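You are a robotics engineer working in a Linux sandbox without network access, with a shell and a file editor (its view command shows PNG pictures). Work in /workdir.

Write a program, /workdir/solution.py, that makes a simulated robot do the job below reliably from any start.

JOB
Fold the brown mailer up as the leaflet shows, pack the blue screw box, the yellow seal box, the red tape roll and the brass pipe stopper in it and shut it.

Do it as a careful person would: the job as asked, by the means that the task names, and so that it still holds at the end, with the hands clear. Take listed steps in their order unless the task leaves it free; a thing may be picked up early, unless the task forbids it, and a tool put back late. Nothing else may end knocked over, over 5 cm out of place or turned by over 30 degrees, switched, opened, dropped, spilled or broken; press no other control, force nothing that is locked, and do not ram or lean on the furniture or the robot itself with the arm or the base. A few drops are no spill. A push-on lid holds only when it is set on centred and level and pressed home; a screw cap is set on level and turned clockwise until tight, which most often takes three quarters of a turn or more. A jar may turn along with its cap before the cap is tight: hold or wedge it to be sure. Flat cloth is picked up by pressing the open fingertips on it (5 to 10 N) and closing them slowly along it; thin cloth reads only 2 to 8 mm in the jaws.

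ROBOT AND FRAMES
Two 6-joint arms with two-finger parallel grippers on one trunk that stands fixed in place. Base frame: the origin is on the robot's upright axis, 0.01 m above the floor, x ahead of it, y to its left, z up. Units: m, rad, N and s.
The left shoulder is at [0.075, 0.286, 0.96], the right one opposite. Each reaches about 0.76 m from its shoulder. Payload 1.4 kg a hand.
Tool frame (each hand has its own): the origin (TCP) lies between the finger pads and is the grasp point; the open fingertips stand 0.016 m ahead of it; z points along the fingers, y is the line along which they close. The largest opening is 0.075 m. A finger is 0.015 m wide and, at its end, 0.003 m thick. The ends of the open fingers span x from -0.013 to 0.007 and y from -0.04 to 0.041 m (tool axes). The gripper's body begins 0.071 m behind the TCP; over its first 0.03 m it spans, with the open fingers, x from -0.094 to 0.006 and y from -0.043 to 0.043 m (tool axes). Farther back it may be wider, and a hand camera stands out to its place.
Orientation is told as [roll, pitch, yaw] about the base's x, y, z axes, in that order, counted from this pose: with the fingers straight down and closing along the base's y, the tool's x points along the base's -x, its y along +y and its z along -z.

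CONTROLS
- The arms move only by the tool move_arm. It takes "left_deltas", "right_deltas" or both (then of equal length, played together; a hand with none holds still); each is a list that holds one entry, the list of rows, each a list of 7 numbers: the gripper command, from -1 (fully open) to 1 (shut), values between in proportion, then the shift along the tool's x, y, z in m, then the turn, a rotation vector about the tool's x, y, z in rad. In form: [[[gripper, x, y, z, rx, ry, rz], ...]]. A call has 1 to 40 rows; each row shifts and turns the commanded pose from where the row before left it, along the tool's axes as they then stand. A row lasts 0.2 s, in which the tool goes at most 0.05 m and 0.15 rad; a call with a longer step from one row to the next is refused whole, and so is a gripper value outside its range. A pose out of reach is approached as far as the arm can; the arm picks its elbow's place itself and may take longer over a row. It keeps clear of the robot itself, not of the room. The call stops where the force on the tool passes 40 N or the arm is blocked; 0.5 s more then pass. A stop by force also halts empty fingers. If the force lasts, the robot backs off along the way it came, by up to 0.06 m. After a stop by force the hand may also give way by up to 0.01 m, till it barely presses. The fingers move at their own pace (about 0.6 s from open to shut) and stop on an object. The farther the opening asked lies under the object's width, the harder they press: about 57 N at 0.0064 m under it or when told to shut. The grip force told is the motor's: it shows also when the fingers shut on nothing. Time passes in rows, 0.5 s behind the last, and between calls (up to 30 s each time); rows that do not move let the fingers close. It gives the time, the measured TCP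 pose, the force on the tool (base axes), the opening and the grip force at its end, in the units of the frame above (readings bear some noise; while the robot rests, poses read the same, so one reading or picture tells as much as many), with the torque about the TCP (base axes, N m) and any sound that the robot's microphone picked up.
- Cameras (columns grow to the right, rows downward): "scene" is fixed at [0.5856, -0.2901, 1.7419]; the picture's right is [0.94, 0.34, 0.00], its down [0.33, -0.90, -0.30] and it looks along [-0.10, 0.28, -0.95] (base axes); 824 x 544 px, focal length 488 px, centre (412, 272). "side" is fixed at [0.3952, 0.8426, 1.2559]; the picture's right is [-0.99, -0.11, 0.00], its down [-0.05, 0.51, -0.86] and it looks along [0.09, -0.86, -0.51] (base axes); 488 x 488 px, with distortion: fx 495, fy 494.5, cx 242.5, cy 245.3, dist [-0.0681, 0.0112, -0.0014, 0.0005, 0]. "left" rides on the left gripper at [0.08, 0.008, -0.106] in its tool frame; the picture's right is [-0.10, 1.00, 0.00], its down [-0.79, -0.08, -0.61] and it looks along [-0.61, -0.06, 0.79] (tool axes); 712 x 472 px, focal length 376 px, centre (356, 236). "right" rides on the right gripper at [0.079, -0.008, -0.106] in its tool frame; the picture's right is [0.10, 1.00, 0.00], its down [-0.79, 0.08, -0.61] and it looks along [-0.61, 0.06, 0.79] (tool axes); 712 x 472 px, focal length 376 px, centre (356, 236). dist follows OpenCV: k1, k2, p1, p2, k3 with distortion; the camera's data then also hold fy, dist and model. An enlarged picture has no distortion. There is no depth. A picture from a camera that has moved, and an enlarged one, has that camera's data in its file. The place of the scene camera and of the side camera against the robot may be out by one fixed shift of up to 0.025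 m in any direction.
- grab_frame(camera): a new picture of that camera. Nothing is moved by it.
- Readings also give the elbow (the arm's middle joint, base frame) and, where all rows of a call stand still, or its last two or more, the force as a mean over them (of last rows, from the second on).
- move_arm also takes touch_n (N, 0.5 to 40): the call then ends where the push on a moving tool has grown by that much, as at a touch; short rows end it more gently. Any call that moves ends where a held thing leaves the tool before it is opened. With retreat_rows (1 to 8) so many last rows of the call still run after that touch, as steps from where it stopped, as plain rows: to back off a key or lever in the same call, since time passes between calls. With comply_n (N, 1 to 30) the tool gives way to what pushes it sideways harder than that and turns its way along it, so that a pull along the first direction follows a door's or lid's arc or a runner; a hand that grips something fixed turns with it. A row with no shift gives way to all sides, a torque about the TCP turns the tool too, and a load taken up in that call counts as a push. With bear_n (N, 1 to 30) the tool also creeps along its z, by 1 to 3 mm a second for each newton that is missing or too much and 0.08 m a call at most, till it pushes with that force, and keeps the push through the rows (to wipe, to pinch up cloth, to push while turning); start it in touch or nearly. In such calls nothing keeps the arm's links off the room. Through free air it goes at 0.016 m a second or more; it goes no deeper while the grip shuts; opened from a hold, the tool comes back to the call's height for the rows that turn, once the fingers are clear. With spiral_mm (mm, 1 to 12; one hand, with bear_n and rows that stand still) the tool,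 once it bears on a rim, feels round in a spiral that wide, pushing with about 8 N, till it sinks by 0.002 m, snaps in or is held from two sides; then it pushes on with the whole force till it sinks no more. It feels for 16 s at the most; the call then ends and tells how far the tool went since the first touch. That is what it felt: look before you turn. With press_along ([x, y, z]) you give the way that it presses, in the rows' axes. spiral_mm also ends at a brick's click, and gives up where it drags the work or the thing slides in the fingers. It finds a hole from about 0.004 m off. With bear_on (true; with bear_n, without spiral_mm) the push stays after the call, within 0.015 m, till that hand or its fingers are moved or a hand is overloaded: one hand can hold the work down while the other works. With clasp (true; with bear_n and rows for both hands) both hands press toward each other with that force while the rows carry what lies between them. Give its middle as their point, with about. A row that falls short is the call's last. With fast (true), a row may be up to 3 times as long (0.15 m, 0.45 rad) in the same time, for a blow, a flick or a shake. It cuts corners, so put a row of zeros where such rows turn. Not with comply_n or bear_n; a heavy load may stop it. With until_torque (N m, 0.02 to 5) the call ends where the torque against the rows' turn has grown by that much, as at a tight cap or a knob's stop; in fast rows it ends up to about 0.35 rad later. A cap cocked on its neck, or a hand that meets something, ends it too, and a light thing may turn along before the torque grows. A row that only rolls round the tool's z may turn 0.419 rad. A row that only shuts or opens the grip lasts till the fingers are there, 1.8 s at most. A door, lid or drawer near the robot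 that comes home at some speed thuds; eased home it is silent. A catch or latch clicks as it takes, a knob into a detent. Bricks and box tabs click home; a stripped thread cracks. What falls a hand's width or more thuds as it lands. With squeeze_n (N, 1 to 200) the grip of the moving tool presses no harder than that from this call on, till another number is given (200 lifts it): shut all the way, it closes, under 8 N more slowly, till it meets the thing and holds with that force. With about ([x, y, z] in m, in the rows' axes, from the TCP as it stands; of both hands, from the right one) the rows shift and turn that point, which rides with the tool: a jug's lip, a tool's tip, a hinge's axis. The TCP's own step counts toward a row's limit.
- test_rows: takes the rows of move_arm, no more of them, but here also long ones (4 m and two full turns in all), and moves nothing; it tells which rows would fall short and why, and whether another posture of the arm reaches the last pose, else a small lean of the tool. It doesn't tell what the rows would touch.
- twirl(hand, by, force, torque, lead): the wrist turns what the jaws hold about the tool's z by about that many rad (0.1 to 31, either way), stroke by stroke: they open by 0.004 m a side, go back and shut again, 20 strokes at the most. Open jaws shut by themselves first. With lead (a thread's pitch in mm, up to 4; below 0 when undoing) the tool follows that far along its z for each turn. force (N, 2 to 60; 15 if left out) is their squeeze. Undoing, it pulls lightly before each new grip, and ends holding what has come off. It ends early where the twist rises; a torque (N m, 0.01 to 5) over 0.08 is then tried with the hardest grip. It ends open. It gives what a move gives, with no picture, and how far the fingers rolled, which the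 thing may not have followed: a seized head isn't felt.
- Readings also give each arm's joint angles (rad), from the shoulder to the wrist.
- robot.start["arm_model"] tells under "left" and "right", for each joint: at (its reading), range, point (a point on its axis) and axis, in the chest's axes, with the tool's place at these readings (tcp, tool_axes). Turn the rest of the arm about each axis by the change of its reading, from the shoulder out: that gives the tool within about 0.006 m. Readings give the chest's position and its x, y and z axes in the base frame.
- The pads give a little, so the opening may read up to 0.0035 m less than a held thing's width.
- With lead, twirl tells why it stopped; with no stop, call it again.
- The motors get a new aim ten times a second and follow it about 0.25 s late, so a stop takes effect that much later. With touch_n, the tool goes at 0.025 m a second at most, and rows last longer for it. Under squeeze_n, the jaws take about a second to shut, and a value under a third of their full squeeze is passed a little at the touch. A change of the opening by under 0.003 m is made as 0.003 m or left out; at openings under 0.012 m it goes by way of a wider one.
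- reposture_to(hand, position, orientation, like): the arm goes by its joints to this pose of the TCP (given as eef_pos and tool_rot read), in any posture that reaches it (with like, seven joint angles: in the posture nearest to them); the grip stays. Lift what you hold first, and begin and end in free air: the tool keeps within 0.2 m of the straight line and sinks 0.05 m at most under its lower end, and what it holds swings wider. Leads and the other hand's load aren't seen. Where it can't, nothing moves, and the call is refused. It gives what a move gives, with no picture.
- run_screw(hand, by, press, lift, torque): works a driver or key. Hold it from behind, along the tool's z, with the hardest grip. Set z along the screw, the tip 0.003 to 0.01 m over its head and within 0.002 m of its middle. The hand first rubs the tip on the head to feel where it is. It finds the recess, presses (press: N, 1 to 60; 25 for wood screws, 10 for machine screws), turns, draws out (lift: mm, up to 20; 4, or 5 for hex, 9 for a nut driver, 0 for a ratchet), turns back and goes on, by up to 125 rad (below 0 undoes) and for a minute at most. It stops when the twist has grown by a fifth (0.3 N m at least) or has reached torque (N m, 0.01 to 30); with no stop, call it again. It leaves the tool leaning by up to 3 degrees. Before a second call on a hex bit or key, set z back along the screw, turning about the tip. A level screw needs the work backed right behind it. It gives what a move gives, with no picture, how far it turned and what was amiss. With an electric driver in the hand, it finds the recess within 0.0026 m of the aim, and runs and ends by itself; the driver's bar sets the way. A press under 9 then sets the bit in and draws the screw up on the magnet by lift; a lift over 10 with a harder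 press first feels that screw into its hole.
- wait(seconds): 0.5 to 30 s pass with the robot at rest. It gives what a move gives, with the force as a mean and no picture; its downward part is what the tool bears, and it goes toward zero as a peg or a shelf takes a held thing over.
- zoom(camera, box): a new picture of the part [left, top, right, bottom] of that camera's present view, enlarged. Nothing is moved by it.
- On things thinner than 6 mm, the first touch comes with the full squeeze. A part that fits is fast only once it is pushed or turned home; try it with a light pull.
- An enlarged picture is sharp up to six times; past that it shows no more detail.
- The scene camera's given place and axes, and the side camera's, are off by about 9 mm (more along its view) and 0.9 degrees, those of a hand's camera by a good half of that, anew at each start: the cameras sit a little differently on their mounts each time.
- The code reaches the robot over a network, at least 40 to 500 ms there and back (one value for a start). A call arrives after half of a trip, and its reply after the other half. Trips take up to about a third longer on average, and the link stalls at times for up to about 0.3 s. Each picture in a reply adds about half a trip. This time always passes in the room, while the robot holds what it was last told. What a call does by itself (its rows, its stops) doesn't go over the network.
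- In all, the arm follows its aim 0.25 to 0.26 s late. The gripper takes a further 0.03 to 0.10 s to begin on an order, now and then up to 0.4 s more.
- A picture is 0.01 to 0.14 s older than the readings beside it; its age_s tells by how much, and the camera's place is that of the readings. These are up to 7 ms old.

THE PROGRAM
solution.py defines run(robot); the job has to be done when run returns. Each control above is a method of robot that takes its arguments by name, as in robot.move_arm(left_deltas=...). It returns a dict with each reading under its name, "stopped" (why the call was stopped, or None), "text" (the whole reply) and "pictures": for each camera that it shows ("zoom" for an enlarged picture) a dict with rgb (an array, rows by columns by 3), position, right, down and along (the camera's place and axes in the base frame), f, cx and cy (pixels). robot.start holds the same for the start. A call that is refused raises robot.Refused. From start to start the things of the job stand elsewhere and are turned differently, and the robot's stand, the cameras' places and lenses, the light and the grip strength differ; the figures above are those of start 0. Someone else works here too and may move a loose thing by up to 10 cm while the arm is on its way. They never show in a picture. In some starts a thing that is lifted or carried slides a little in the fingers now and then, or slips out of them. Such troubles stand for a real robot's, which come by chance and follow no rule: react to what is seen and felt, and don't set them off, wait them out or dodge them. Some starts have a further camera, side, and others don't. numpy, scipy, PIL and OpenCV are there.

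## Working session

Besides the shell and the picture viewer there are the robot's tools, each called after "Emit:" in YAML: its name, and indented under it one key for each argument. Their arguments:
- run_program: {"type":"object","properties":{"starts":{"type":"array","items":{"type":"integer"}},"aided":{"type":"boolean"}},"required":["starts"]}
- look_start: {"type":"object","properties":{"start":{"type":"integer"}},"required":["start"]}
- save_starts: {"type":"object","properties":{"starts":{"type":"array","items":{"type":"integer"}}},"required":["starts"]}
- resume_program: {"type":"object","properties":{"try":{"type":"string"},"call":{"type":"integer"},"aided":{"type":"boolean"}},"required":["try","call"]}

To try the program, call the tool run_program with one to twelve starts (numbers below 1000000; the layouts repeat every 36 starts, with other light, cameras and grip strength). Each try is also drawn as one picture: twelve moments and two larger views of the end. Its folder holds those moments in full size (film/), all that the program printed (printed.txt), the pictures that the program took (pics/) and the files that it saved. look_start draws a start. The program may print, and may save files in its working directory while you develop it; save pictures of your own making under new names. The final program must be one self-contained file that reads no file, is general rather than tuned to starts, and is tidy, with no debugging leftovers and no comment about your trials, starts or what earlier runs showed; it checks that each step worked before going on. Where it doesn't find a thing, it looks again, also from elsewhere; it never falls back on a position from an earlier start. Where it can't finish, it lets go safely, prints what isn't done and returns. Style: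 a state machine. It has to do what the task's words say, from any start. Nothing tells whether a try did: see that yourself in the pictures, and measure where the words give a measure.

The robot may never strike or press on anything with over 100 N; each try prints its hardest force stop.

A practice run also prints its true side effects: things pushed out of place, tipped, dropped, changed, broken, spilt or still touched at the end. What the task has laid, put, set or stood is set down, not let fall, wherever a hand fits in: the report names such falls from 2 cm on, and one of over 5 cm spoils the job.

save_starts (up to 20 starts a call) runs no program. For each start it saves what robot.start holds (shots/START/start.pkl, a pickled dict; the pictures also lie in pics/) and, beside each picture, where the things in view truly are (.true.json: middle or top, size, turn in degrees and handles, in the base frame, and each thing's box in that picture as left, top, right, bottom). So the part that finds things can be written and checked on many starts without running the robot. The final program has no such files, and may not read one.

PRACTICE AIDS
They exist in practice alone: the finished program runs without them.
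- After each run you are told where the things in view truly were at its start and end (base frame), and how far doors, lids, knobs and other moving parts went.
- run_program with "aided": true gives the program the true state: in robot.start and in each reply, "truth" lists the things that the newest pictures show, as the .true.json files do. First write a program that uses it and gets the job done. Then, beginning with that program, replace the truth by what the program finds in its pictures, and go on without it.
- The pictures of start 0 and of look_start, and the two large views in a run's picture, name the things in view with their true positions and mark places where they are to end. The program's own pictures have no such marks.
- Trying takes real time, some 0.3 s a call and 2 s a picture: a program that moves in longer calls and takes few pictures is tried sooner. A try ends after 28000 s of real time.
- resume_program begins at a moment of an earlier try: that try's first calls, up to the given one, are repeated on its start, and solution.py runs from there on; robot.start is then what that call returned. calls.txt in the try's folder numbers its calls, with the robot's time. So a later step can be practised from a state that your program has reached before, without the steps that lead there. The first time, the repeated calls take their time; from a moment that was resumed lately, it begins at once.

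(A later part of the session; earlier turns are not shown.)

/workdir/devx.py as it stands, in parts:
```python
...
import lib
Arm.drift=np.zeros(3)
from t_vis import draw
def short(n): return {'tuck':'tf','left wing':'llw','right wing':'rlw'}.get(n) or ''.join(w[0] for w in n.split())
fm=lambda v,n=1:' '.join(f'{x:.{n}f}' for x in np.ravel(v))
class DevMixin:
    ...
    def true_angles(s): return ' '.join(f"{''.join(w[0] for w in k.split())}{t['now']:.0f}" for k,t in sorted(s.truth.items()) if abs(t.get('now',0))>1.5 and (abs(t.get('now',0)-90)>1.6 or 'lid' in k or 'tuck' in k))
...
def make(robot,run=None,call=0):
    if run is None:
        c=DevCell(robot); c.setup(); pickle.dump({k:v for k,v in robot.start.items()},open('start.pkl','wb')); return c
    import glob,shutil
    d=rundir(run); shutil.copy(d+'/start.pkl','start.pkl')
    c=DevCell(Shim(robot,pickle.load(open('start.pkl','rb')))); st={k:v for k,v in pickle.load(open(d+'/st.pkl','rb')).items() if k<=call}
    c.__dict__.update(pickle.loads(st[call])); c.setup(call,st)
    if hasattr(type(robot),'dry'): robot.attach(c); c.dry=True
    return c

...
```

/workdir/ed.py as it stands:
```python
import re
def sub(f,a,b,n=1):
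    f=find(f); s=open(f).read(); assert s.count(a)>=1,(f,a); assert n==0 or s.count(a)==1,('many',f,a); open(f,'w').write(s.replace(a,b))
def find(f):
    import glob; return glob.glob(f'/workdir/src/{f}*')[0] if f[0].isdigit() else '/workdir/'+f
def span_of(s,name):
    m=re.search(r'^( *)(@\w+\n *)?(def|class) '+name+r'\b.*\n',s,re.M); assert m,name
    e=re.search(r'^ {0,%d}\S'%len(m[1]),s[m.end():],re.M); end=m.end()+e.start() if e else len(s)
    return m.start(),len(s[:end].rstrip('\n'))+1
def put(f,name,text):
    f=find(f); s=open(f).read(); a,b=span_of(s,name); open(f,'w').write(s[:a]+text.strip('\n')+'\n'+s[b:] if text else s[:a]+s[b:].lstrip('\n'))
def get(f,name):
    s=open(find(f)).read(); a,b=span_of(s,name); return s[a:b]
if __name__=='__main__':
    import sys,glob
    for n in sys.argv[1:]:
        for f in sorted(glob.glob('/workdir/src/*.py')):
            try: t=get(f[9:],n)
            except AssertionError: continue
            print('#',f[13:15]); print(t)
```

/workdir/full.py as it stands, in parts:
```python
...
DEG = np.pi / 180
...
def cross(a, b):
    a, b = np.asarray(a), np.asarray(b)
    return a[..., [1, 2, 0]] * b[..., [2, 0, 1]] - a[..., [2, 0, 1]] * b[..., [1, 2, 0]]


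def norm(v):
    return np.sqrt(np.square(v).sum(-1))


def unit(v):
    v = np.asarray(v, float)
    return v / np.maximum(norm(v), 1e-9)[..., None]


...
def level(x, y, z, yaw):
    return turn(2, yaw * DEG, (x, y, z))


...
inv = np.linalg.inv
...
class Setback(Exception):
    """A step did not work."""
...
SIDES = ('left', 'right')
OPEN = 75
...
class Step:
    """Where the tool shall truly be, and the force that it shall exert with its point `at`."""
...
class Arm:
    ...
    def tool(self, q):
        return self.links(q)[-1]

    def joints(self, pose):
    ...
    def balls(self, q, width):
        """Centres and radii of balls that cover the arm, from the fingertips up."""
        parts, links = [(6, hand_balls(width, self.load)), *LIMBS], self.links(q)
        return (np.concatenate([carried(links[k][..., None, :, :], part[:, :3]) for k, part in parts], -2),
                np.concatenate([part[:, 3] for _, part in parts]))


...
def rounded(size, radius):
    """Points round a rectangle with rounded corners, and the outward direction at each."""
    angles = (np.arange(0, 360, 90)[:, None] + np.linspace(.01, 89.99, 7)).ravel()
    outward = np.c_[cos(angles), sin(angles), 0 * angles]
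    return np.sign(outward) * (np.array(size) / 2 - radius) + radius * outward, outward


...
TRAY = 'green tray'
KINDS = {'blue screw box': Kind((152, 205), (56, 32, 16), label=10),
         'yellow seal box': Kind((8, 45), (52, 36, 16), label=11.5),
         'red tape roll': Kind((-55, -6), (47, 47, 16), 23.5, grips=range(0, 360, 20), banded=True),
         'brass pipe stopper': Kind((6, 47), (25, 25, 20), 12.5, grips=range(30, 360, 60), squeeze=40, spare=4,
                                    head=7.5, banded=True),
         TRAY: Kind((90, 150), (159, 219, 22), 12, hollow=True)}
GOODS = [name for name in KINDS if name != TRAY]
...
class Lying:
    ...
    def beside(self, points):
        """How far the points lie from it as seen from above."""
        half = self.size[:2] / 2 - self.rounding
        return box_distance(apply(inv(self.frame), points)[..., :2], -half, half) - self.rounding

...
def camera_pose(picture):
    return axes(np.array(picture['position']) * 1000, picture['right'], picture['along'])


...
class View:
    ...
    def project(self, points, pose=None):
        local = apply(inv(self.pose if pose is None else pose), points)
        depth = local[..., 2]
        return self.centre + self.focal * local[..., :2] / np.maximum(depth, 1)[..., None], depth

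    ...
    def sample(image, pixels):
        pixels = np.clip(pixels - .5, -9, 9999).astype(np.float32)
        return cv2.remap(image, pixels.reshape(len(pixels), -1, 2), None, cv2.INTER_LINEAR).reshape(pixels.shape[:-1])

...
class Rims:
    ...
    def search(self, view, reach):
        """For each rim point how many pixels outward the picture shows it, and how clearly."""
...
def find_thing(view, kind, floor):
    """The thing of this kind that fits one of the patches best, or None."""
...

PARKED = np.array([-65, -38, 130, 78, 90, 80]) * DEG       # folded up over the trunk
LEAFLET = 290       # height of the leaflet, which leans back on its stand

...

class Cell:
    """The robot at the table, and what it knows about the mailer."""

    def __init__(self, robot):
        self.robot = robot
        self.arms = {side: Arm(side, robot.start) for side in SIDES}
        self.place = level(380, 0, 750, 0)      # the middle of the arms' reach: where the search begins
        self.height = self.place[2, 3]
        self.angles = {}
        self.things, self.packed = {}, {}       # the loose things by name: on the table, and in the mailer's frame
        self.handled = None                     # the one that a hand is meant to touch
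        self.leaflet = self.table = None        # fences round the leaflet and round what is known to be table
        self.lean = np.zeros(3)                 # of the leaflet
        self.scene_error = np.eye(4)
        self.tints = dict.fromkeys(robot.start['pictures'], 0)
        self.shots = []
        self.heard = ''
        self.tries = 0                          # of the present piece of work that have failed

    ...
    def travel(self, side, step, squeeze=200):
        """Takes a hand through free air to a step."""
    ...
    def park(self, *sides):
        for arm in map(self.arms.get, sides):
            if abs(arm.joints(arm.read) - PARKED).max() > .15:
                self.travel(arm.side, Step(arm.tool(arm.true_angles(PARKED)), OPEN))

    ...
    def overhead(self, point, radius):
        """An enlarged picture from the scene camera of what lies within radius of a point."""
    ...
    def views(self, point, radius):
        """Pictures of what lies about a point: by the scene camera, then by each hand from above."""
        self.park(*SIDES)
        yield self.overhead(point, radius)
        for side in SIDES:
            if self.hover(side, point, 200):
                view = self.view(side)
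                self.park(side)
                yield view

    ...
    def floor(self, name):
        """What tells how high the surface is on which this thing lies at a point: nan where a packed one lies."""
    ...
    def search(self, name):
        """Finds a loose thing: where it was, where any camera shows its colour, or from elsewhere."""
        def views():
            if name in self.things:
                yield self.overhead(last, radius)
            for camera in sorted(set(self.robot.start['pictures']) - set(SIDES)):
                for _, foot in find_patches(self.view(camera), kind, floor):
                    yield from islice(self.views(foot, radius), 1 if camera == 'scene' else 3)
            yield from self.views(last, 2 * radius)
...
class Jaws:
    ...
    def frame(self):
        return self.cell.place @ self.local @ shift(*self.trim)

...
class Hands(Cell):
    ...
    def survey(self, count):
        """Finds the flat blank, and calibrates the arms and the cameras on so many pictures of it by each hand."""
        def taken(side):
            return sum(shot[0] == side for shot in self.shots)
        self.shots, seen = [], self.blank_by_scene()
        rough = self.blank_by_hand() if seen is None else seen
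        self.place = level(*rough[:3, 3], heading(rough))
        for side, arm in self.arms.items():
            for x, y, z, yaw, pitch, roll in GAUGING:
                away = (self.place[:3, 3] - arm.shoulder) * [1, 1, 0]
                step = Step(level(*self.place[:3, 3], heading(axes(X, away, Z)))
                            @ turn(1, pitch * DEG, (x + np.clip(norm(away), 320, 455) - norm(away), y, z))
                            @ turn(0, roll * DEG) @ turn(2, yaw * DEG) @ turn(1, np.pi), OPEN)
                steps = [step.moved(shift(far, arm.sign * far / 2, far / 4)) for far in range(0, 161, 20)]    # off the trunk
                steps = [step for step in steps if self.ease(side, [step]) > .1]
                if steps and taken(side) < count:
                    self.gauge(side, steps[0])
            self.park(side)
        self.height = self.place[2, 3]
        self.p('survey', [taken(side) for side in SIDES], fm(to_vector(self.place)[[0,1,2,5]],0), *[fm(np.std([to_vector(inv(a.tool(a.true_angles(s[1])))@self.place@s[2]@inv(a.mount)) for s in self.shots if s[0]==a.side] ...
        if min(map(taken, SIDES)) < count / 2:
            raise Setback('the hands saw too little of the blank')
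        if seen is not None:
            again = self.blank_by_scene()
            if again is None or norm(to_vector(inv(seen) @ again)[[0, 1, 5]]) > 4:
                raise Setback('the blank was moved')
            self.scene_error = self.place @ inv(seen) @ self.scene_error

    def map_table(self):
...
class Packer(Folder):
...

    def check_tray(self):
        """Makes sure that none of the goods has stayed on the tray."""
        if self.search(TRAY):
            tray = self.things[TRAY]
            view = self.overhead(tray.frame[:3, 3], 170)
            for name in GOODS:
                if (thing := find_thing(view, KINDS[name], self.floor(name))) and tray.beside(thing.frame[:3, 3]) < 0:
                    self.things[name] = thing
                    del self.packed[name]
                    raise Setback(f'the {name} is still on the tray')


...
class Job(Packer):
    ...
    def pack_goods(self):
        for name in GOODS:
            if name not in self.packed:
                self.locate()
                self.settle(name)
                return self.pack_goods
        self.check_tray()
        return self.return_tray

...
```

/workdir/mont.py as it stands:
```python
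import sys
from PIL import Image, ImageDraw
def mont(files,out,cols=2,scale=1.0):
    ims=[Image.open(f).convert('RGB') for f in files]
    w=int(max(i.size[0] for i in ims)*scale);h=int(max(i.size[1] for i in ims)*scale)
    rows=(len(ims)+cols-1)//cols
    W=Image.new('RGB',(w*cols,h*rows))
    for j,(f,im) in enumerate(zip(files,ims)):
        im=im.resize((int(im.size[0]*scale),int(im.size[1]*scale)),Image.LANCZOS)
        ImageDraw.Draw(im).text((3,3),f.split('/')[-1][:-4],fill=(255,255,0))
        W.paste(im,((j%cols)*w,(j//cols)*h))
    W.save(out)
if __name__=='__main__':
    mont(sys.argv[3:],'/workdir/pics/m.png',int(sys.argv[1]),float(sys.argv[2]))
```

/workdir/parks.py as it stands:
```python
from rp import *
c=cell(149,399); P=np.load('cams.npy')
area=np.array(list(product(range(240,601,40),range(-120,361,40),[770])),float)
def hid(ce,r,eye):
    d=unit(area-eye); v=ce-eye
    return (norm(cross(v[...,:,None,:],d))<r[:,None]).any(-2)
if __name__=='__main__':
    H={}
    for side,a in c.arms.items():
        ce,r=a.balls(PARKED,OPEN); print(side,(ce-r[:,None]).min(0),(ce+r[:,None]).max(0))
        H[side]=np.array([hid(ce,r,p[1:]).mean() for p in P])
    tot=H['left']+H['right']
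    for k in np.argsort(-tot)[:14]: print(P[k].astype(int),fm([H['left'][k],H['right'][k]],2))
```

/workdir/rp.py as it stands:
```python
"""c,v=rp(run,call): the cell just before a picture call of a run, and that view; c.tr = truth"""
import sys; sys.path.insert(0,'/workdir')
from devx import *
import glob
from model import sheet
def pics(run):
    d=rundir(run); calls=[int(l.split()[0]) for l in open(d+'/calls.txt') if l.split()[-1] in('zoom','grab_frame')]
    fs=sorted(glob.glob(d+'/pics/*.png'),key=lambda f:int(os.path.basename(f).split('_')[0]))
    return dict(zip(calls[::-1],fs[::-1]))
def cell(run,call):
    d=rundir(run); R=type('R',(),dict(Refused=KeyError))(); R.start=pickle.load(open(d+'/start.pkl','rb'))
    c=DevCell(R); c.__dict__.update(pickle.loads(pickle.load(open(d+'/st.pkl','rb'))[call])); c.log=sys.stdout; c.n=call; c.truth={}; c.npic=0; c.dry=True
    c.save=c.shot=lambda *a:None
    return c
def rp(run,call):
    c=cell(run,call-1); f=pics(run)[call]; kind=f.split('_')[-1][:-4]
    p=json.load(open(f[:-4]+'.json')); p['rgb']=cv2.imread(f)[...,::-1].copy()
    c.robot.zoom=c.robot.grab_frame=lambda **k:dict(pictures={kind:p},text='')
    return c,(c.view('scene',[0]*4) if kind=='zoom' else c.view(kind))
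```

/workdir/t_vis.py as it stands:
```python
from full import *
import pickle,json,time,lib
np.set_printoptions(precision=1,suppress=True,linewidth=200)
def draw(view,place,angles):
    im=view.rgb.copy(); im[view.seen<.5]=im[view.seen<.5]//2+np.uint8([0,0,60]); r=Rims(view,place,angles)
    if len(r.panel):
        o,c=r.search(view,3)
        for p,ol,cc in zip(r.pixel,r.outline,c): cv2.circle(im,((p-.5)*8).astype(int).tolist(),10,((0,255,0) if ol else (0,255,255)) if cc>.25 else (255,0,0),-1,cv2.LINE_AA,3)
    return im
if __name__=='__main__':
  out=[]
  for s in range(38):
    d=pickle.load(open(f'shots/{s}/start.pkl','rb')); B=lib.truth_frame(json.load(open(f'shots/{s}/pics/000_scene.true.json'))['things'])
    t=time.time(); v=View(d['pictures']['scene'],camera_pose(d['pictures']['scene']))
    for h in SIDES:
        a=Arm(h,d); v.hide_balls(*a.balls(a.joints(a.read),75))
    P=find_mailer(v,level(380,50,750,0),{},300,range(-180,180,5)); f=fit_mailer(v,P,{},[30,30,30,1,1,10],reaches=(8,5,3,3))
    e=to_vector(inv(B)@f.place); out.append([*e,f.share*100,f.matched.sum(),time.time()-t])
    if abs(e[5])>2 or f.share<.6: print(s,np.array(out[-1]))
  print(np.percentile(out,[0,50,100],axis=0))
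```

View /workdir/pics/m.png

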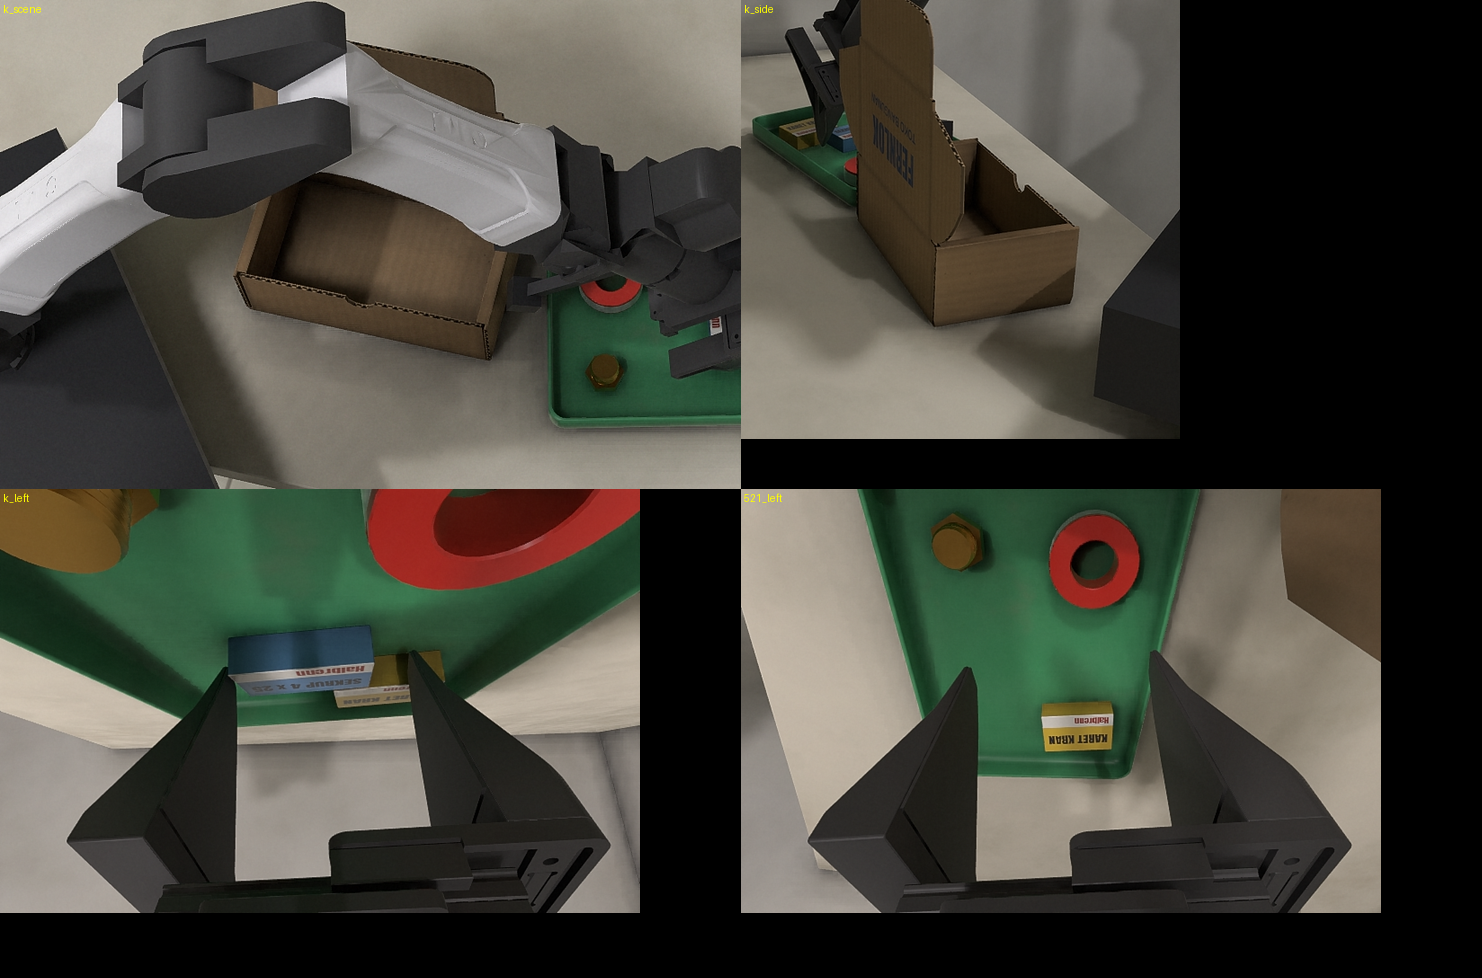

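```bash
cd /workdir && python3 - <<'F'
from ed import *
sub('50','''PARKED = np.array([-65, -38, 130, 78, 90, 80]) * DEG       # folded up over the trunk
''','''PARKINGS = [np.array([swing, -38, 130, 78, 90, 80]) * DEG for swing in range(-65, -136, -10)]     # folded up over the trunk
WORKPLACE = np.array(list(product(range(240, 601, 40), range(-120, 361, 40), [770])))
''')
sub('50','''class Cell:''','''def parking(arm, eye):
    """The joint angles at which an arm rests without hiding much of the work from this eye."""
    def cost(q):
        centres, radii = arm.balls(q, OPEN)
        return (norm(cross(unit(WORKPLACE - eye)[:, None], centres - eye)) < radii).any(1).mean() - q[0] / 5
    return min(PARKINGS, key=cost)


class Cell:''')
sub('50','''        self.place = level(380, 0, 750, 0) ''','''        self.parked = {side: parking(arm, camera_pose(robot.start['pictures']['scene'])[:3, 3])
                       for side, arm in self.arms.items()}
        self.place = level(380, 0, 750, 0) ''')
sub('50','''        self.scene_error = np.eye(4)
''','''        self.scene_error, self.scene_calibrated = np.eye(4), False
''')
put('50','park','''    def is_parked(self, side):
        return abs(self.arms[side].joints(self.arms[side].read) - self.parked[side]).max() < .15

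    def park(self, *sides):
        for arm in map(self.arms.get, sides):
            if not self.is_parked(arm.side):
                self.travel(arm.side, Step(arm.tool(arm.true_angles(self.parked[arm.side])), OPEN))
''')
sub('50','''        """Pictures of what lies about a point: by the scene camera, then by each hand from above."""
        self.park(*SIDES)
        yield self.overhead(point, radius)
''','''        """Pictures of what lies about a point: by the scene camera if it shows that well, then by each hand from above."""
        self.park(*SIDES)
        if self.scene_calibrated:
            view = self.overhead(point, radius)
            if view.sample(view.seen, view.project(point + radius / 3 * rounded((2, 2, 0), 1)[0])[0]).mean() > .5:
                yield view
''')
sub('50','''            if name in self.things:
                yield self.overhead(last, radius)''','''            if name in self.things:
                yield from islice(self.views(last, radius), 1)''')
sub('60','''            self.scene_error = self.place @ inv(seen) @ self.scene_error
''','''            self.scene_error, self.scene_calibrated = self.place @ inv(seen) @ self.scene_error, True
''')
sub('90','''            if abs(arm.joints(arm.read) - PARKED).max() > .15:''','''            if not self.is_parked(side):''')
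put('80','check_tray','''    def check_tray(self):
        """Makes sure that none of the goods has stayed on the tray."""
        tray = self.things[TRAY]
        for view, name in product(islice(self.views(tray.frame[:3, 3], 170), 1), GOODS):
            if (thing := find_thing(view, KINDS[name], self.floor(name))) and tray.beside(thing.frame[:3, 3]) < 0:
                self.things[name] = thing
                del self.packed[name]
                raise Setback(f'the {name} is still on the tray')
''')
sub('90','''        self.check_tray()
''','''        if self.search(TRAY):
            self.check_tray()
''')
s=open('devx.py').read()
s=s.replace("Arm.drift=np.zeros(3)\n","Arm.drift=np.zeros(3)\nPARKED=PARKINGS[0]; Cell.parked=dict.fromkeys(SIDES,PARKED); Cell.scene_calibrated=True\n")
open('devx.py','w').write(s)
F
grep -n "PARKED" src/*.py plan36.py dry.py | cut -c1-150; python3 ed.py View | head -60; cat plan36.py | cut -c1-220
```

```text
# 40
class View:
    """A picture with its camera and its colour features; tints counts the colours in that camera's earlier ones."""

    def __init__(self, picture, pose, tints=0):
        self.pose, self.rgb = pose, np.asarray(picture['rgb'])
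        self.focal = np.array([picture['f'], picture.get('fy') or picture['f']])
        self.centre = np.array([picture['cx'], picture['cy']])
        self.size = np.array(self.rgb.shape[1::-1])
        if picture.get('dist') is not None:
            lens = np.r_[np.c_[np.diag(self.focal), self.centre - .5], [Z]]
            self.rgb = cv2.undistort(self.rgb, lens, np.array(picture['dist'], float))
        red, green, blue = np.moveaxis(cv2.GaussianBlur(self.rgb.astype(np.float32), (0, 0), .7) + 3, -1, 0)
        self.light = np.log((red + green + blue) / 3)
        warm, fresh = np.log(red / blue), np.log(green / np.sqrt(red * blue))
        self.fresh = fresh - np.median(fresh[abs(fresh) < .15])
        self.tints = tints + np.histogram(warm[(green > 60) & (red < 250) & (abs(self.fresh) < .1)], 100, (-.2, .8))[0]
        counts = ndimage.gaussian_filter1d(self.tints * 1., 2) + 1
        grey = -.195 + .01 * np.argmax(np.sqrt(counts[:50]) + np.sqrt(counts[34:84]))
        self.warm = warm - np.float32(grey)
        likely = (abs(self.fresh) < .1) & (self.warm < 2 * BROWN)
        self.card = np.clip(self.warm / BROWN, 0, 1) * likely
        self.brown = red - np.float32(np.exp(grey)) * blue
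        self.seen = np.ones(red.shape, np.float32)

    def project(self, points, pose=None):
        local = apply(inv(self.pose if pose is None else pose), points)
        depth = local[..., 2]
        return self.centre + self.focal * local[..., :2] / np.maximum(depth, 1)[..., None], depth

    def pixels(self):
        return np.stack(np.meshgrid(*map(np.arange, self.size)), -1) + .5

    def rays(self, pixels):
        flat = (np.asarray(pixels, float) - self.centre) / self.focal
        return np.concatenate([flat, np.ones(flat.shape[:-1] + (1,))], -1) @ self.pose[:3, :3].T

    def on_plane(self, pixels, height):
        rays = self.rays(pixels)
        return self.pose[:3, 3] + rays * ((height - self.pose[2, 3]) / np.minimum(rays[..., 2:], -1e-3))

    @staticmethod
    def sample(image, pixels):
        pixels = np.clip(pixels - .5, -9, 9999).astype(np.float32)
        return cv2.remap(image, pixels.reshape(len(pixels), -1, 2), None, cv2.INTER_LINEAR).reshape(pixels.shape[:-1])

    def coloured(self, hues):
        hue = (np.arctan2(self.fresh, self.warm) / DEG - hues[0]) % 360
        mask = ((hue < hues[1] - hues[0]) & (np.hypot(self.fresh, self.warm - .15) > .5)).astype(np.uint8)
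        return cv2.morphologyEx(cv2.morphologyEx(mask, cv2.MORPH_OPEN, disc(3)), cv2.MORPH_CLOSE, disc(5))

    def hide_balls(self, centres, radii):
        for pixel, depth, radius in zip(*self.project(centres), radii):
            if depth > radius + 20:
                cv2.circle(self.seen, pixel.astype(int).tolist(), int(self.focal[0] * (radius + 14) / depth), 0, -1)

    def hide_box(self, corners):
        ends = (np.array(corners) - self.pose[:3, 3])[:, None, None] / self.rays(self.pixels())
        self.seen[np.maximum(ends.min(0).max(-1), 0) < ends.max(0).min(-1)] = 0

"""offline feasibility of the whole job: plan36.py "starts" [first state] [last state] [v]"""
import sys; sys.path.insert(0,'/workdir')
from dry import *
import t_room,io,traceback
from multiprocessing import Pool
ROOMS=pickle.load(open('/workdir/rooms.pkl','rb'))
def one(n):
    t=time.time(); c=t_room.cell(n,DevCell); c.setup(); f=Fake(); f.start=c.robot.start; c.robot=f; c.dry=True
    T=t_room.truth(n); tray,c.leaflet,pts=ROOMS[n]; c.things={TRAY:tray}; c.lean=unit(pts.mean(0)-c.place[:3,3])/2; c.table=fence(np.r_[apply(c.place,EDGE_POINT),tray.outline(),pts])
    for k in GOODS: c.things[k]=Lying(level(*np.array(T[k]['centre'][:2])*1000,c.height+2.6,T[k]['yaw']),np.array(KINDS[k].size,float),KINDS[k].rounding)
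    r=np.random.default_rng(n+int(os.environ.get('SEED',0)))
    for a in c.arms.values(): a.offset=(r.normal(0,1,6).clip(-2.4,2.4)*[.2,.2,.2,2.5,1.2,2.2]+[0,-.8,.2,0,.5,0])*DEG; a.drift=(a.tool(HOME)-a.tool(HOME+a.sag(HOME)))[:3,3]
    first=sys.argv[2] if len(sys.argv)>2 else 'centre_blank'; last=sys.argv[3] if len(sys.argv)>3 else ''
    if first!='centre_blank':
        try: c.__dict__.update(pickle.load(open(f'/tmp/dry/{n}_{first}.pkl','rb')))
        except FileNotFoundError: return f'{n}: no state'
    f.attach(c); c.log=io.StringIO(); c.survey=lambda k:None; state=getattr(c,first); res='ok'
    try:
        while state:
            pickle.dump({k:v for k,v in c.__dict__.items() if k not in('robot','log','survey')},open(f'/tmp/dry/{n}_{state.__name__}.pkl','wb'))
            if state.__name__==last: break
            c.p('==',state.__name__); state=state()
    except Setback as e: res=f'FAIL {state.__name__}/{[x.name for x in traceback.extract_tb(e.__traceback__)][2:]}: {e}'
    L=c.log.getvalue(); open(f'/tmp/dry/{n}.log','w').write(L)
    if 'v' in sys.argv: print(L)
    out=[]
    for l in L.split('\n'):
        w=l.split()
        if l.startswith('=='): st=''.join(x[0] for x in w[1].split('_'))
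        if l.startswith('bring') and w[1:4]!=w[5:8]: out.append(st+':'+','.join(w[5:8]))
        if l.startswith('tray'): out.append('T'+','.join(w[4:7])[:-3])
    return f'{n}: {res} {time.time()-t:.0f}s '+' '.join(out)
if __name__=='__main__':
    with Pool(2) as p:
        for r in p.imap(one,eval(sys.argv[1])): print(r,flush=True)
```

```bash
cd /workdir && grep -n "view\|locate\|search\|last_look" dry.py | cut -c1-200; sed -i 's/f.attach(c); c.log=io.StringIO()/c.scene_calibrated=True; f.attach(c); c.log=io.StringIO()/' plan36.py; ./fr 6 && python3 - <<'F'
from parks import *
for p in P:
    q=[parking(a,p[1:])[0]/DEG for a in c.arms.values()]
    if min(q)<-66: print(p.astype(int),np.round(q))
F
./rs 149 397 pack_goods 1 return_tray "c.verbose=0"
```

```text
14:        DevCell.recognise=rec; DevCell.view=lambda *a:None; DevCell.search=lambda c,n:c.park(*SIDES) or True; full.find_thing=lambda v,k,f:next(t for n,t in c.things.items() if KINDS[n] is k); DevC
[1010  -75  590 1431] [-115.  -65.]
```

Emit:
resume_program:
  try: "149_start1012"
  call: 397
  aided: true

```text
start 1012: the program ran to its end; ended at 1435 s after 109 calls; force stops 0; side effects: order tray was pushed out of place; picture: runs/151_start1012/film.png
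truly, at the start (base frame, m): brown mailer middle [0.328, 0.239, 0.76], turned -35.0 degrees; blue screw box middle [0.665, 0.048, 0.77], turned -95.0 degrees; brown mailer inside top [0.33, 0.242, 0.761], turned -35.0 degrees; yellow seal box middle [0.731, 0.101, 0.77], turned -95.0 degrees; red tape roll middle [0.611, 0.122, 0.77], turned -99.0 degrees; brass pipe stopper middle [0.592, 0.05, 0.772], turned -99.0 degrees; brown mailer left outer wall middle [0.225, 0.311, 0.76], turned to -0.0 degrees (shut 90.0, open 0.0); brown mailer back wall middle [0.38, 0.311, 0.76], turned to -0.0 degrees (shut 90.0, open 0.0); brown mailer front wall middle [0.277, 0.166, 0.76], turned to 0.0 degrees (shut 90.0, open 0.0); brown mailer left back ear middle [0.285, 0.377, 0.76], turned to 0.0 degrees (shut 90.0, open 0.0); brown mailer left front ear middle [0.184, 0.234, 0.76], turned to -0.0 degrees (shut 90.0, open 0.0); brown mailer left wall top middle [0.196, 0.332, 0.76], turned to 0.0 degrees (shut 90.0, open 0.0); brown mailer left inner wall middle [0.167, 0.353, 0.76], turned to 0.0 degrees (shut 90.0, open 0.0); brown mailer right outer wall middle [0.431, 0.166, 0.76], turned to -0.0 degrees (shut 90.0, open 0.0); brown mailer right back ear middle [0.473, 0.244, 0.76], turned to 0.0 degrees (shut 90.0, open 0.0); brown mailer lid middle [0.43, 0.383, 0.76], turned to -0.0 degrees (shut 90.0, open 0.0)
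truly, at the end (base frame, m): brown mailer middle [0.345, 0.28, 0.76], turned -38.0 degrees; blue screw box middle [0.324, 0.324, 0.769], turned 51.0 degrees; brown mailer inside top [0.347, 0.283, 0.761], turned -38.0 degrees; yellow seal box middle [0.386, 0.286, 0.769], turned -38.0 degrees; red tape roll middle [0.358, 0.243, 0.769], turned 47.0 degrees; brass pipe stopper middle [0.29, 0.29, 0.771], turned -69.0 degrees; brown mailer left lid wing middle [0.297, 0.391, 0.88], turned to 0.1 degrees (shut 90.0, open 0.0); brown mailer left wall top middle [0.274, 0.336, 0.825], turned to 89.2 degrees (shut 90.0, open 0.0); brown mailer left outer wall middle [0.272, 0.339, 0.793], turned to 89.6 degrees (shut 90.0, open 0.0); brown mailer left inner wall middle [0.277, 0.334, 0.793], turned to 90.2 degrees (shut 90.0, open 0.0); brown mailer left back ear middle [0.294, 0.361, 0.791], turned to 89.5 degrees (shut 90.0, open 0.0); brown mailer tuck flap middle [0.381, 0.326, 0.963], turned to 0.2 degrees (shut 90.0, open 0.0); brown mailer lid middle [0.38, 0.325, 0.88], turned to -0.6 degrees (shut 90.0, open 0.0); brown mailer front wall middle [0.31, 0.236, 0.792], turned to 89.9 degrees (shut 90.0, open 0.0); brown mailer back wall middle [0.38, 0.325, 0.792], turned to 89.9 degrees (shut 90.0, open 0.0); brown mailer right wall top middle [0.415, 0.224, 0.825], turned to 88.0 degrees (shut 90.0, open 0.0)
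truly, parts that move: brown mailer left outer wall turns from 90 (shut) to 0 (open) degrees: -0 at the start, -0.3 to 90.5 on the way, 89.6 at the end; brown mailer back wall turns from 90 (shut) to 0 (open) degrees: -0 at the start, -0.1 to 90.1 on the way, 89.9 at the end; brown mailer front wall turns from 90 (shut) to 0 (open) degrees: 0 at the start, 0 to 147.4 on the way, 89.9 at the end; brown mailer left back ear turns from 90 (shut) to 0 (open) degrees: 0 at the start, 0 to 166.1 on the way, 89.5 at the end; brown mailer left front ear turns from 90 (shut) to 0 (open) degrees: -0 at the start, -26 to 159.2 on the way, 89.5 at the end; brown mailer left wall top turns from 90 (shut) to 0 (open) degrees: 0 at the start, -2.7 to 90.4 on the way, 89.2 at the end; brown mailer left inner wall turns from 90 (shut) to 0 (open) degrees: 0 at the start, 0 to 137 on the way, 90.2 at the end; brown mailer right outer wall turns from 90 (shut) to 0 (open) degrees: -0 at the start, -0.1 to 90.5 on the way, 89.6 at the end
The mailer is folded, packed and shut.
```

```bash
cd /workdir && cut -c1-170 runs/151_start1012/log.txt; ls runs/151_start1012/r*.png | wc -l
```

```text
== 397 pack_goods
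V0 c400 0.62/177 d -1 0 1 -0 | rwt88
close 408 0.91 -0.5 -5.0 lag 1.3
S2 c412 landed rwt88 @0 -3 -1 y1 t0
grip blue screw box left 38 32 56 31.3 -0.8 5.5 4.0 -3 d 3 3 0
  c416 travel err 3.2 1.6 -0.1 0.2 1.3 0.1
S3 c419 set [-43.  22.   0.] 2  @1 -2 -1 y1 t0 blue:-44 22 9/0/0
== 419 pack_goods
V4 c423 0.67/185 d 1 1 -0 -1 | rwt88
close 431 0.65 0.5 -6.2 lag 2.7
S6 c435 landed rwt88 @2 -4 -1 y-1 t0 blue:-44 22 9/0/0
grip yellow seal box left 38 52 36 50.8 -0.4 2.9 3.0 -1 d 2 1 0
S7 c442 set [32. 32.  0.] 7 rwt88 @2 -2 -1 y0 t0 blue:-44 21 9/0/0 yellow:29 31 9/0/0
== 442 pack_goods
V8 c446 0.69/183 d 2 -1 0 -1 | rwt88
close 455 0.98 -2.0 -6.2 lag 2.0
S10 c459 landed rwt88 @0 -1 -1 y1 t0 blue:-44 21 9/0/0 yellow:29 31 9/0/0
grip red tape roll left 14 47 47 46.9 2.7 4.3 0.4 0 d 3 0 0
S11 c467 set [ 34.5 -18.5   0. ] 7 rwt88 @0 -1 -1 y1 t0 blue:-44 21 9/0/0 yellow:29 31 9/0/0 red:33 -21 9/-5/0
== 467 pack_goods
V12 c471 0.70/195 d -0 1 0 0 | rwt88
bring 325 253 -42 -> 345 284 -39 0.17
tow 1 left 0 0.48
 lag 4 5 4 |
 lag 0 -1 1 |
V13 c483 0.74/210 d 1 -0 0 -0 | 
close 488 0.83 2.3 -5.0 lag -0.9
S15 c492 landed rwt88 @1 -2 -0 y1 t0 blue:-43 21 9/-1/0 yellow:30 30 9/0/0 red:34 -21 9/-5/0
grip brass pipe stopper left 30 25 25 24.1 -0.4 -0.4 2.7 -1 d -1 -1 0
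S16 c499 set [-46.5 -29.5   0. ] 12  @1 -3 -0 y1 t0 blue:-44 22 9/-1/0 yellow:29 30 9/0/0 red:33 -21 9/-5/0 brass:-49 -26 11/-31/0
== 499 pack_goods
  c500 travel err -1.8 -1.3 3.7 -0.7 0.1 0.6
  c503 travel err -2.5 0.2 4.3 -0.7 0.2 0.6
== 506 <lambda>
17
```

```bash
cd /workdir && sed -i 's/    c.__dict__.update(pickle.loads(st\[call\])); c.setup(call,st)/    c.scene_calibrated=True; c.__dict__.update(pickle.loads(st[call])); c.setup(call,st)/' devx.py && cd runs/151_start1012 && python3 /workdir/mont.py 4 0.5 r1.png r5.png r9.png r14.png r2.png r6.png r10.png r15.png
```

```text
(no output)
```

View /workdir/pics/m.png

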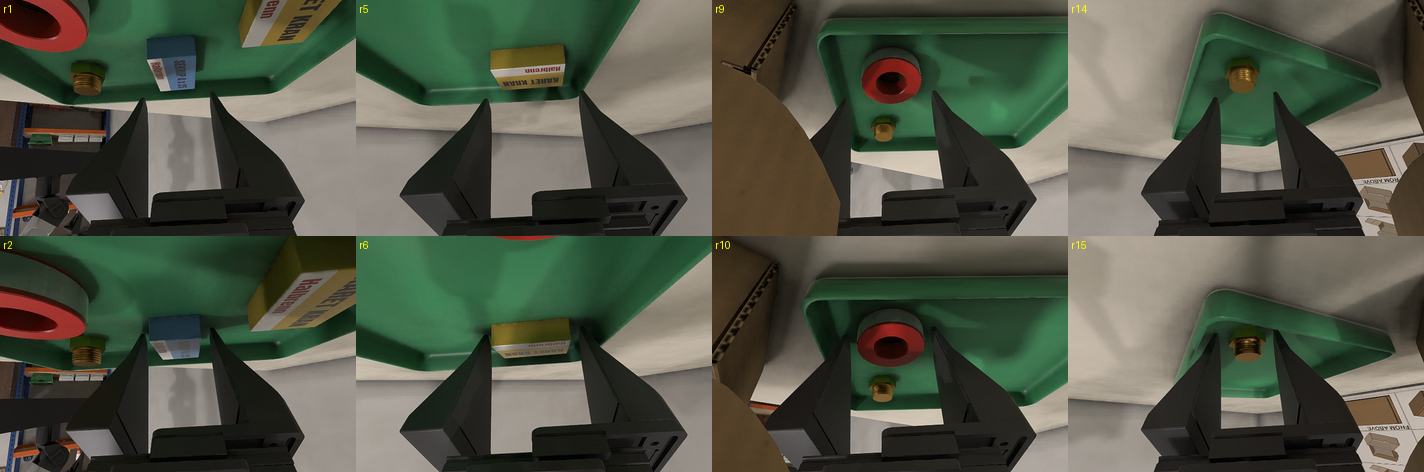

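```bash
cd /workdir && sed -i '14s/DevCell.recognise=rec;/DevCell.recognise=rec; full.find_patches=lambda *a:[]; DevCell.shot=DevCell.check_tray=lambda *a:None; DevCell.views=lambda c,*a:c.park(*SIDES) or iter([None]);/' dry.py && ./fr 8 "c.verbose=1"
```

```text
(no output)
```

Emit:
run_program:
  starts: [1010,1019,1020,1021,1022,1023,1024,1025,1026,1027,1028,1029]
  aided: true

```text
start 1010: the program ran to its end; ended at 2585 s after 732 calls; force stops 0; side effects: none; picture: runs/152_start1010/film.png
truly, at the start (base frame, m): brown mailer middle [0.42, 0.111, 0.744], turned -30.0 degrees; blue screw box middle [0.725, -0.186, 0.755], turned 20.0 degrees; brown mailer inside top [0.422, 0.115, 0.746], turned -30.0 degrees; yellow seal box middle [0.65, -0.148, 0.755], turned 20.0 degrees; red tape roll middle [0.681, -0.266, 0.755], turned 16.0 degrees; brass pipe stopper middle [0.755, -0.254, 0.757], turned 16.0 degrees; brown mailer left front ear middle [0.277, 0.092, 0.744], turned to -0.0 degrees (shut 90.0, open 0.0); brown mailer front wall middle [0.376, 0.034, 0.744], turned to 0.0 degrees (shut 90.0, open 0.0); brown mailer left outer wall middle [0.311, 0.174, 0.744], turned to -0.0 degrees (shut 90.0, open 0.0); brown mailer left wall top middle [0.28, 0.191, 0.744], turned to 0.0 degrees (shut 90.0, open 0.0); brown mailer left inner wall middle [0.249, 0.209, 0.744], turned to 0.0 degrees (shut 90.0, open 0.0); brown mailer left back ear middle [0.364, 0.244, 0.744], turned to 0.0 degrees (shut 90.0, open 0.0); brown mailer right front ear middle [0.477, -0.022, 0.744], turned to -0.0 degrees (shut 90.0, open 0.0); brown mailer back wall middle [0.465, 0.189, 0.744], turned to -0.0 degrees (shut 90.0, open 0.0);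 brown mailer right outer wall middle [0.53, 0.049, 0.744], turned to -0.0 degrees (shut 90.0, open 0.0); brown mailer right wall top middle [0.561, 0.031, 0.744], turned to 0.0 degrees (shut 90.0, open 0.0)
truly, at the end (base frame, m): brown mailer middle [0.369, 0.046, 0.744], turned -99.0 degrees; yellow seal box middle [0.388, 0.003, 0.754], turned -7.0 degrees; brown mailer right wall top middle [0.355, -0.044, 0.809], turned to 89.4 degrees (shut 90.0, open 0.0); brown mailer right outer wall middle [0.355, -0.047, 0.777], turned to 89.6 degrees (shut 90.0, open 0.0)
truly, parts that move: brown mailer left front ear turns from 90 (shut) to 0 (open) degrees: -0 at the start, -25.9 to 159.9 on the way, 89.5 at the end; brown mailer front wall turns from 90 (shut) to 0 (open) degrees: 0 at the start, 0 to 147.3 on the way, 89.2 at the end; brown mailer left outer wall turns from 90 (shut) to 0 (open) degrees: -0 at the start, -0.1 to 90.5 on the way, 89.6 at the end; brown mailer left wall top turns from 90 (shut) to 0 (open) degrees: 0 at the start, -3.4 to 92.3 on the way, 90.9 at the end; brown mailer left inner wall turns from 90 (shut) to 0 (open) degrees: 0 at the start, 0 to 130.1 on the way, 88.5 at the end; brown mailer left back ear turns from 90 (shut) to 0 (open) degrees: 0 at the start, 0 to 166.3 on the way, 89.6 at the end; brown mailer right front ear turns from 90 (shut) to 0 (open) degrees: -0 at the start, -25.9 to 159.4 on the way, 89.5 at the end; brown mailer back wall turns from 90 (shut) to 0 (open) degrees: -0 at the start, -0.3 to 91.2 on the way, 91.2 at the end
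Setback in bring_tray: there is no place for the tray within reach
The mailer is folded, packed and shut.

start 1019: the program ran to its end; ended at 1643 s after 566 calls; force stops 0; side effects: none; picture: runs/152_start1019/film.png
truly, at the start (base frame, m): brown mailer middle [0.287, 0.149, 0.751], turned -4.0 degrees; blue screw box middle [0.621, -0.153, 0.762], turned -170.0 degrees; brown mailer inside top [0.287, 0.153, 0.753], turned -4.0 degrees; yellow seal box middle [0.689, -0.203, 0.762], turned -170.0 degrees; red tape roll middle [0.678, -0.082, 0.762], turned -174.0 degrees; brass pipe stopper middle [0.603, -0.082, 0.764], turned -174.0 degrees; brown mailer front wall middle [0.281, 0.061, 0.751], turned to 0.0 degrees (shut 90.0, open 0.0); brown mailer right outer wall middle [0.413, 0.141, 0.751], turned to -0.0 degrees (shut 90.0, open 0.0); brown mailer right front ear middle [0.396, 0.054, 0.751], turned to -0.0 degrees (shut 90.0, open 0.0); brown mailer back wall middle [0.293, 0.238, 0.751], turned to -0.0 degrees (shut 90.0, open 0.0); brown mailer right wall top middle [0.449, 0.139, 0.751], turned to 0.0 degrees (shut 90.0, open 0.0); brown mailer right back ear middle [0.408, 0.229, 0.751], turned to 0.0 degrees (shut 90.0, open 0.0); brown mailer left front ear middle [0.167, 0.069, 0.751], turned to -0.0 degrees (shut 90.0, open 0.0); brown mailer left outer wall middle [0.161, 0.157, 0.751], turned to -0.0 degrees (shut 90.0, open 0.0); brown mailer left back ear middle [0.178, 0.244, 0.751], turned to 0.0 degrees (shut 90.0, open 0.0); brown mailer right inner wall middle [0.484, 0.136, 0.751], turned to 0.0 degrees (shut 90.0, open 0.0)
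truly, at the end (base frame, m): brown mailer middle [0.365, 0.042, 0.751], turned -96.0 degrees; blue screw box middle [0.391, 0.087, 0.761], turned 174.0 degrees; brown mailer inside top [0.369, 0.041, 0.753], turned -96.0 degrees; yellow seal box middle [0.386, 0.002, 0.761], turned 174.0 degrees; red tape roll middle [0.348, 0.052, 0.761], turned 155.0 degrees; brass pipe stopper middle [0.335, 0.004, 0.763], turned 173.0 degrees; brown mailer left front ear middle [0.344, 0.135, 0.783], turned to 89.5 degrees (shut 90.0, open 0.0); brown mailer left wall top middle [0.375, 0.131, 0.816], turned to 91.7 degrees (shut 90.0, open 0.0); brown mailer left outer wall middle [0.376, 0.135, 0.784], turned to 89.6 degrees (shut 90.0, open 0.0); brown mailer left inner wall middle [0.375, 0.128, 0.784], turned to 87.7 degrees (shut 90.0, open 0.0); brown mailer left lid wing middle [0.375, 0.118, 0.791], turned to 103.2 degrees (shut 90.0, open 0.0); brown mailer left back ear middle [0.406, 0.128, 0.782], turned to 89.5 degrees (shut 90.0, open 0.0)
truly, parts that move: brown mailer front wall turns from 90 (shut) to 0 (open) degrees: 0 at the start, 0 to 146.8 on the way, 89.4 at the end; brown mailer right outer wall turns from 90 (shut) to 0 (open) degrees: -0 at the start, -0.1 to 90.4 on the way, 89.6 at the end; brown mailer right front ear turns from 90 (shut) to 0 (open) degrees: -0 at the start, -24.3 to 159.8 on the way, 89.5 at the end; brown mailer back wall turns from 90 (shut) to 0 (open) degrees: -0 at the start, -0.2 to 91 on the way, 91 at the end; brown mailer right wall top turns from 90 (shut) to 0 (open) degrees: 0 at the start, -3.6 to 91.2 on the way, 89.6 at the end; brown mailer right back ear turns from 90 (shut) to 0 (open) degrees: 0 at the start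, 0 to 169 on the way, 89.5 at the end; brown mailer left front ear turns from 90 (shut) to 0 (open) degrees: -0 at the start, -24.3 to 159.5 on the way, 89.5 at the end; brown mailer left outer wall turns from 90 (shut) to 0 (open) degrees: -0 at the start, -0.1 to 90.5 on the way, 89.6 at the end
Setback in centre_blank: the fingertips find nothing to stand on
The mailer is folded, packed and shut.

start 1020: the program ran to its end; ended at 1536 s after 540 calls; force stops 0; side effects: none; picture: runs/152_start1020/film.png
truly, at the start (base frame, m): brown mailer middle [0.326, 0.052, 0.745], turned -19.0 degrees; blue screw box middle [0.638, -0.144, 0.756], turned 78.0 degrees; brown mailer inside top [0.327, 0.056, 0.747], turned -19.0 degrees; yellow seal box middle [0.566, -0.188, 0.756], turned 78.0 degrees; red tape roll middle [0.683, -0.223, 0.756], turned 74.0 degrees; brass pipe stopper middle [0.711, -0.154, 0.758], turned 74.0 degrees; brown mailer left outer wall middle [0.206, 0.093, 0.745], turned to -0.0 degrees (shut 90.0, open 0.0); brown mailer left back ear middle [0.245, 0.172, 0.745], turned to 0.0 degrees (shut 90.0, open 0.0); brown mailer left wall top middle [0.172, 0.105, 0.745], turned to 0.0 degrees (shut 90.0, open 0.0); brown mailer back wall middle [0.354, 0.137, 0.745], turned to -0.0 degrees (shut 90.0, open 0.0); brown mailer left front ear middle [0.188, 0.006, 0.745], turned to -0.0 degrees (shut 90.0, open 0.0); brown mailer front wall middle [0.297, -0.032, 0.745], turned to 0.0 degrees (shut 90.0, open 0.0); brown mailer left inner wall middle [0.139, 0.116, 0.745], turned to 0.0 degrees (shut 90.0, open 0.0); brown mailer right front ear middle [0.406, -0.068, 0.745], turned to -0.0 degrees (shut 90.0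, open 0.0); brown mailer left lid wing middle [0.282, 0.254, 0.745], turned to 0.0 degrees (shut 90.0, open 0.0); brown mailer lid middle [0.383, 0.219, 0.745], turned to -0.0 degrees (shut 90.0, open 0.0)
truly, at the end (base frame, m): brown mailer middle [0.36, 0.043, 0.745], turned -98.0 degrees; blue screw box middle [0.388, 0.084, 0.755], turned -10.0 degrees; brown mailer inside top [0.364, 0.043, 0.747], turned -98.0 degrees; yellow seal box middle [0.387, 0.007, 0.755], turned 78.0 degrees; red tape roll middle [0.34, 0.011, 0.755], turned 59.0 degrees; brass pipe stopper middle [0.345, 0.093, 0.757], turned 54.0 degrees; brown mailer left front ear middle [0.342, 0.137, 0.777], turned to 89.5 degrees (shut 90.0, open 0.0); brown mailer left wall top middle [0.373, 0.133, 0.81], turned to 89.6 degrees (shut 90.0, open 0.0); brown mailer left outer wall middle [0.374, 0.136, 0.778], turned to 89.6 degrees (shut 90.0, open 0.0); brown mailer left inner wall middle [0.373, 0.129, 0.778], turned to 89.7 degrees (shut 90.0, open 0.0); brown mailer left lid wing middle [0.372, 0.119, 0.785], turned to 103.2 degrees (shut 90.0, open 0.0); brown mailer left back ear middle [0.404, 0.128, 0.776], turned to 89.5 degrees (shut 90.0, open 0.0); brown mailer front wall middle [0.304, 0.051, 0.778], turned to 89.3 degrees (shut 90.0, open 0.0); brown mailer tuck flap middle [0.307, 0.051, 0.777], turned to 88.2 degrees (shut 90.0, open 0.0); brown mailer lid middle [0.361, 0.043, 0.808], turned to 91.4 degrees (shut 90.0, open 0.0); brown mailer right wall top middle [0.348, -0.046, 0.81], turned to 89.2 degrees (shut 90.0, open 0.0)
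truly, parts that move: brown mailer left outer wall turns from 90 (shut) to 0 (open) degrees: -0 at the start, -0.1 to 90.5 on the way, 89.6 at the end; brown mailer left back ear turns from 90 (shut) to 0 (open) degrees: 0 at the start, 0 to 160.5 on the way, 89.5 at the end; brown mailer left wall top turns from 90 (shut) to 0 (open) degrees: 0 at the start, -2.7 to 91 on the way, 89.6 at the end; brown mailer back wall turns from 90 (shut) to 0 (open) degrees: -0 at the start, -0.2 to 91.1 on the way, 91.1 at the end; brown mailer left front ear turns from 90 (shut) to 0 (open) degrees: -0 at the start, -24.2 to 159.4 on the way, 89.5 at the end; brown mailer front wall turns from 90 (shut) to 0 (open) degrees: 0 at the start, 0 to 146.8 on the way, 89.3 at the end; brown mailer left inner wall turns from 90 (shut) to 0 (open) degrees: 0 at the start, -0.1 to 138.1 on the way, 89.7 at the end; brown mailer right front ear turns from 90 (shut) to 0 (open) degrees: -0 at the start, -24.2 to 160.6 on the way, 89.5 at the end
The mailer is folded, packed and shut.

start 1021: the program ran to its end; ended at 1737 s after 604 calls; force stops 0; side effects: none; picture: runs/152_start1021/film.png
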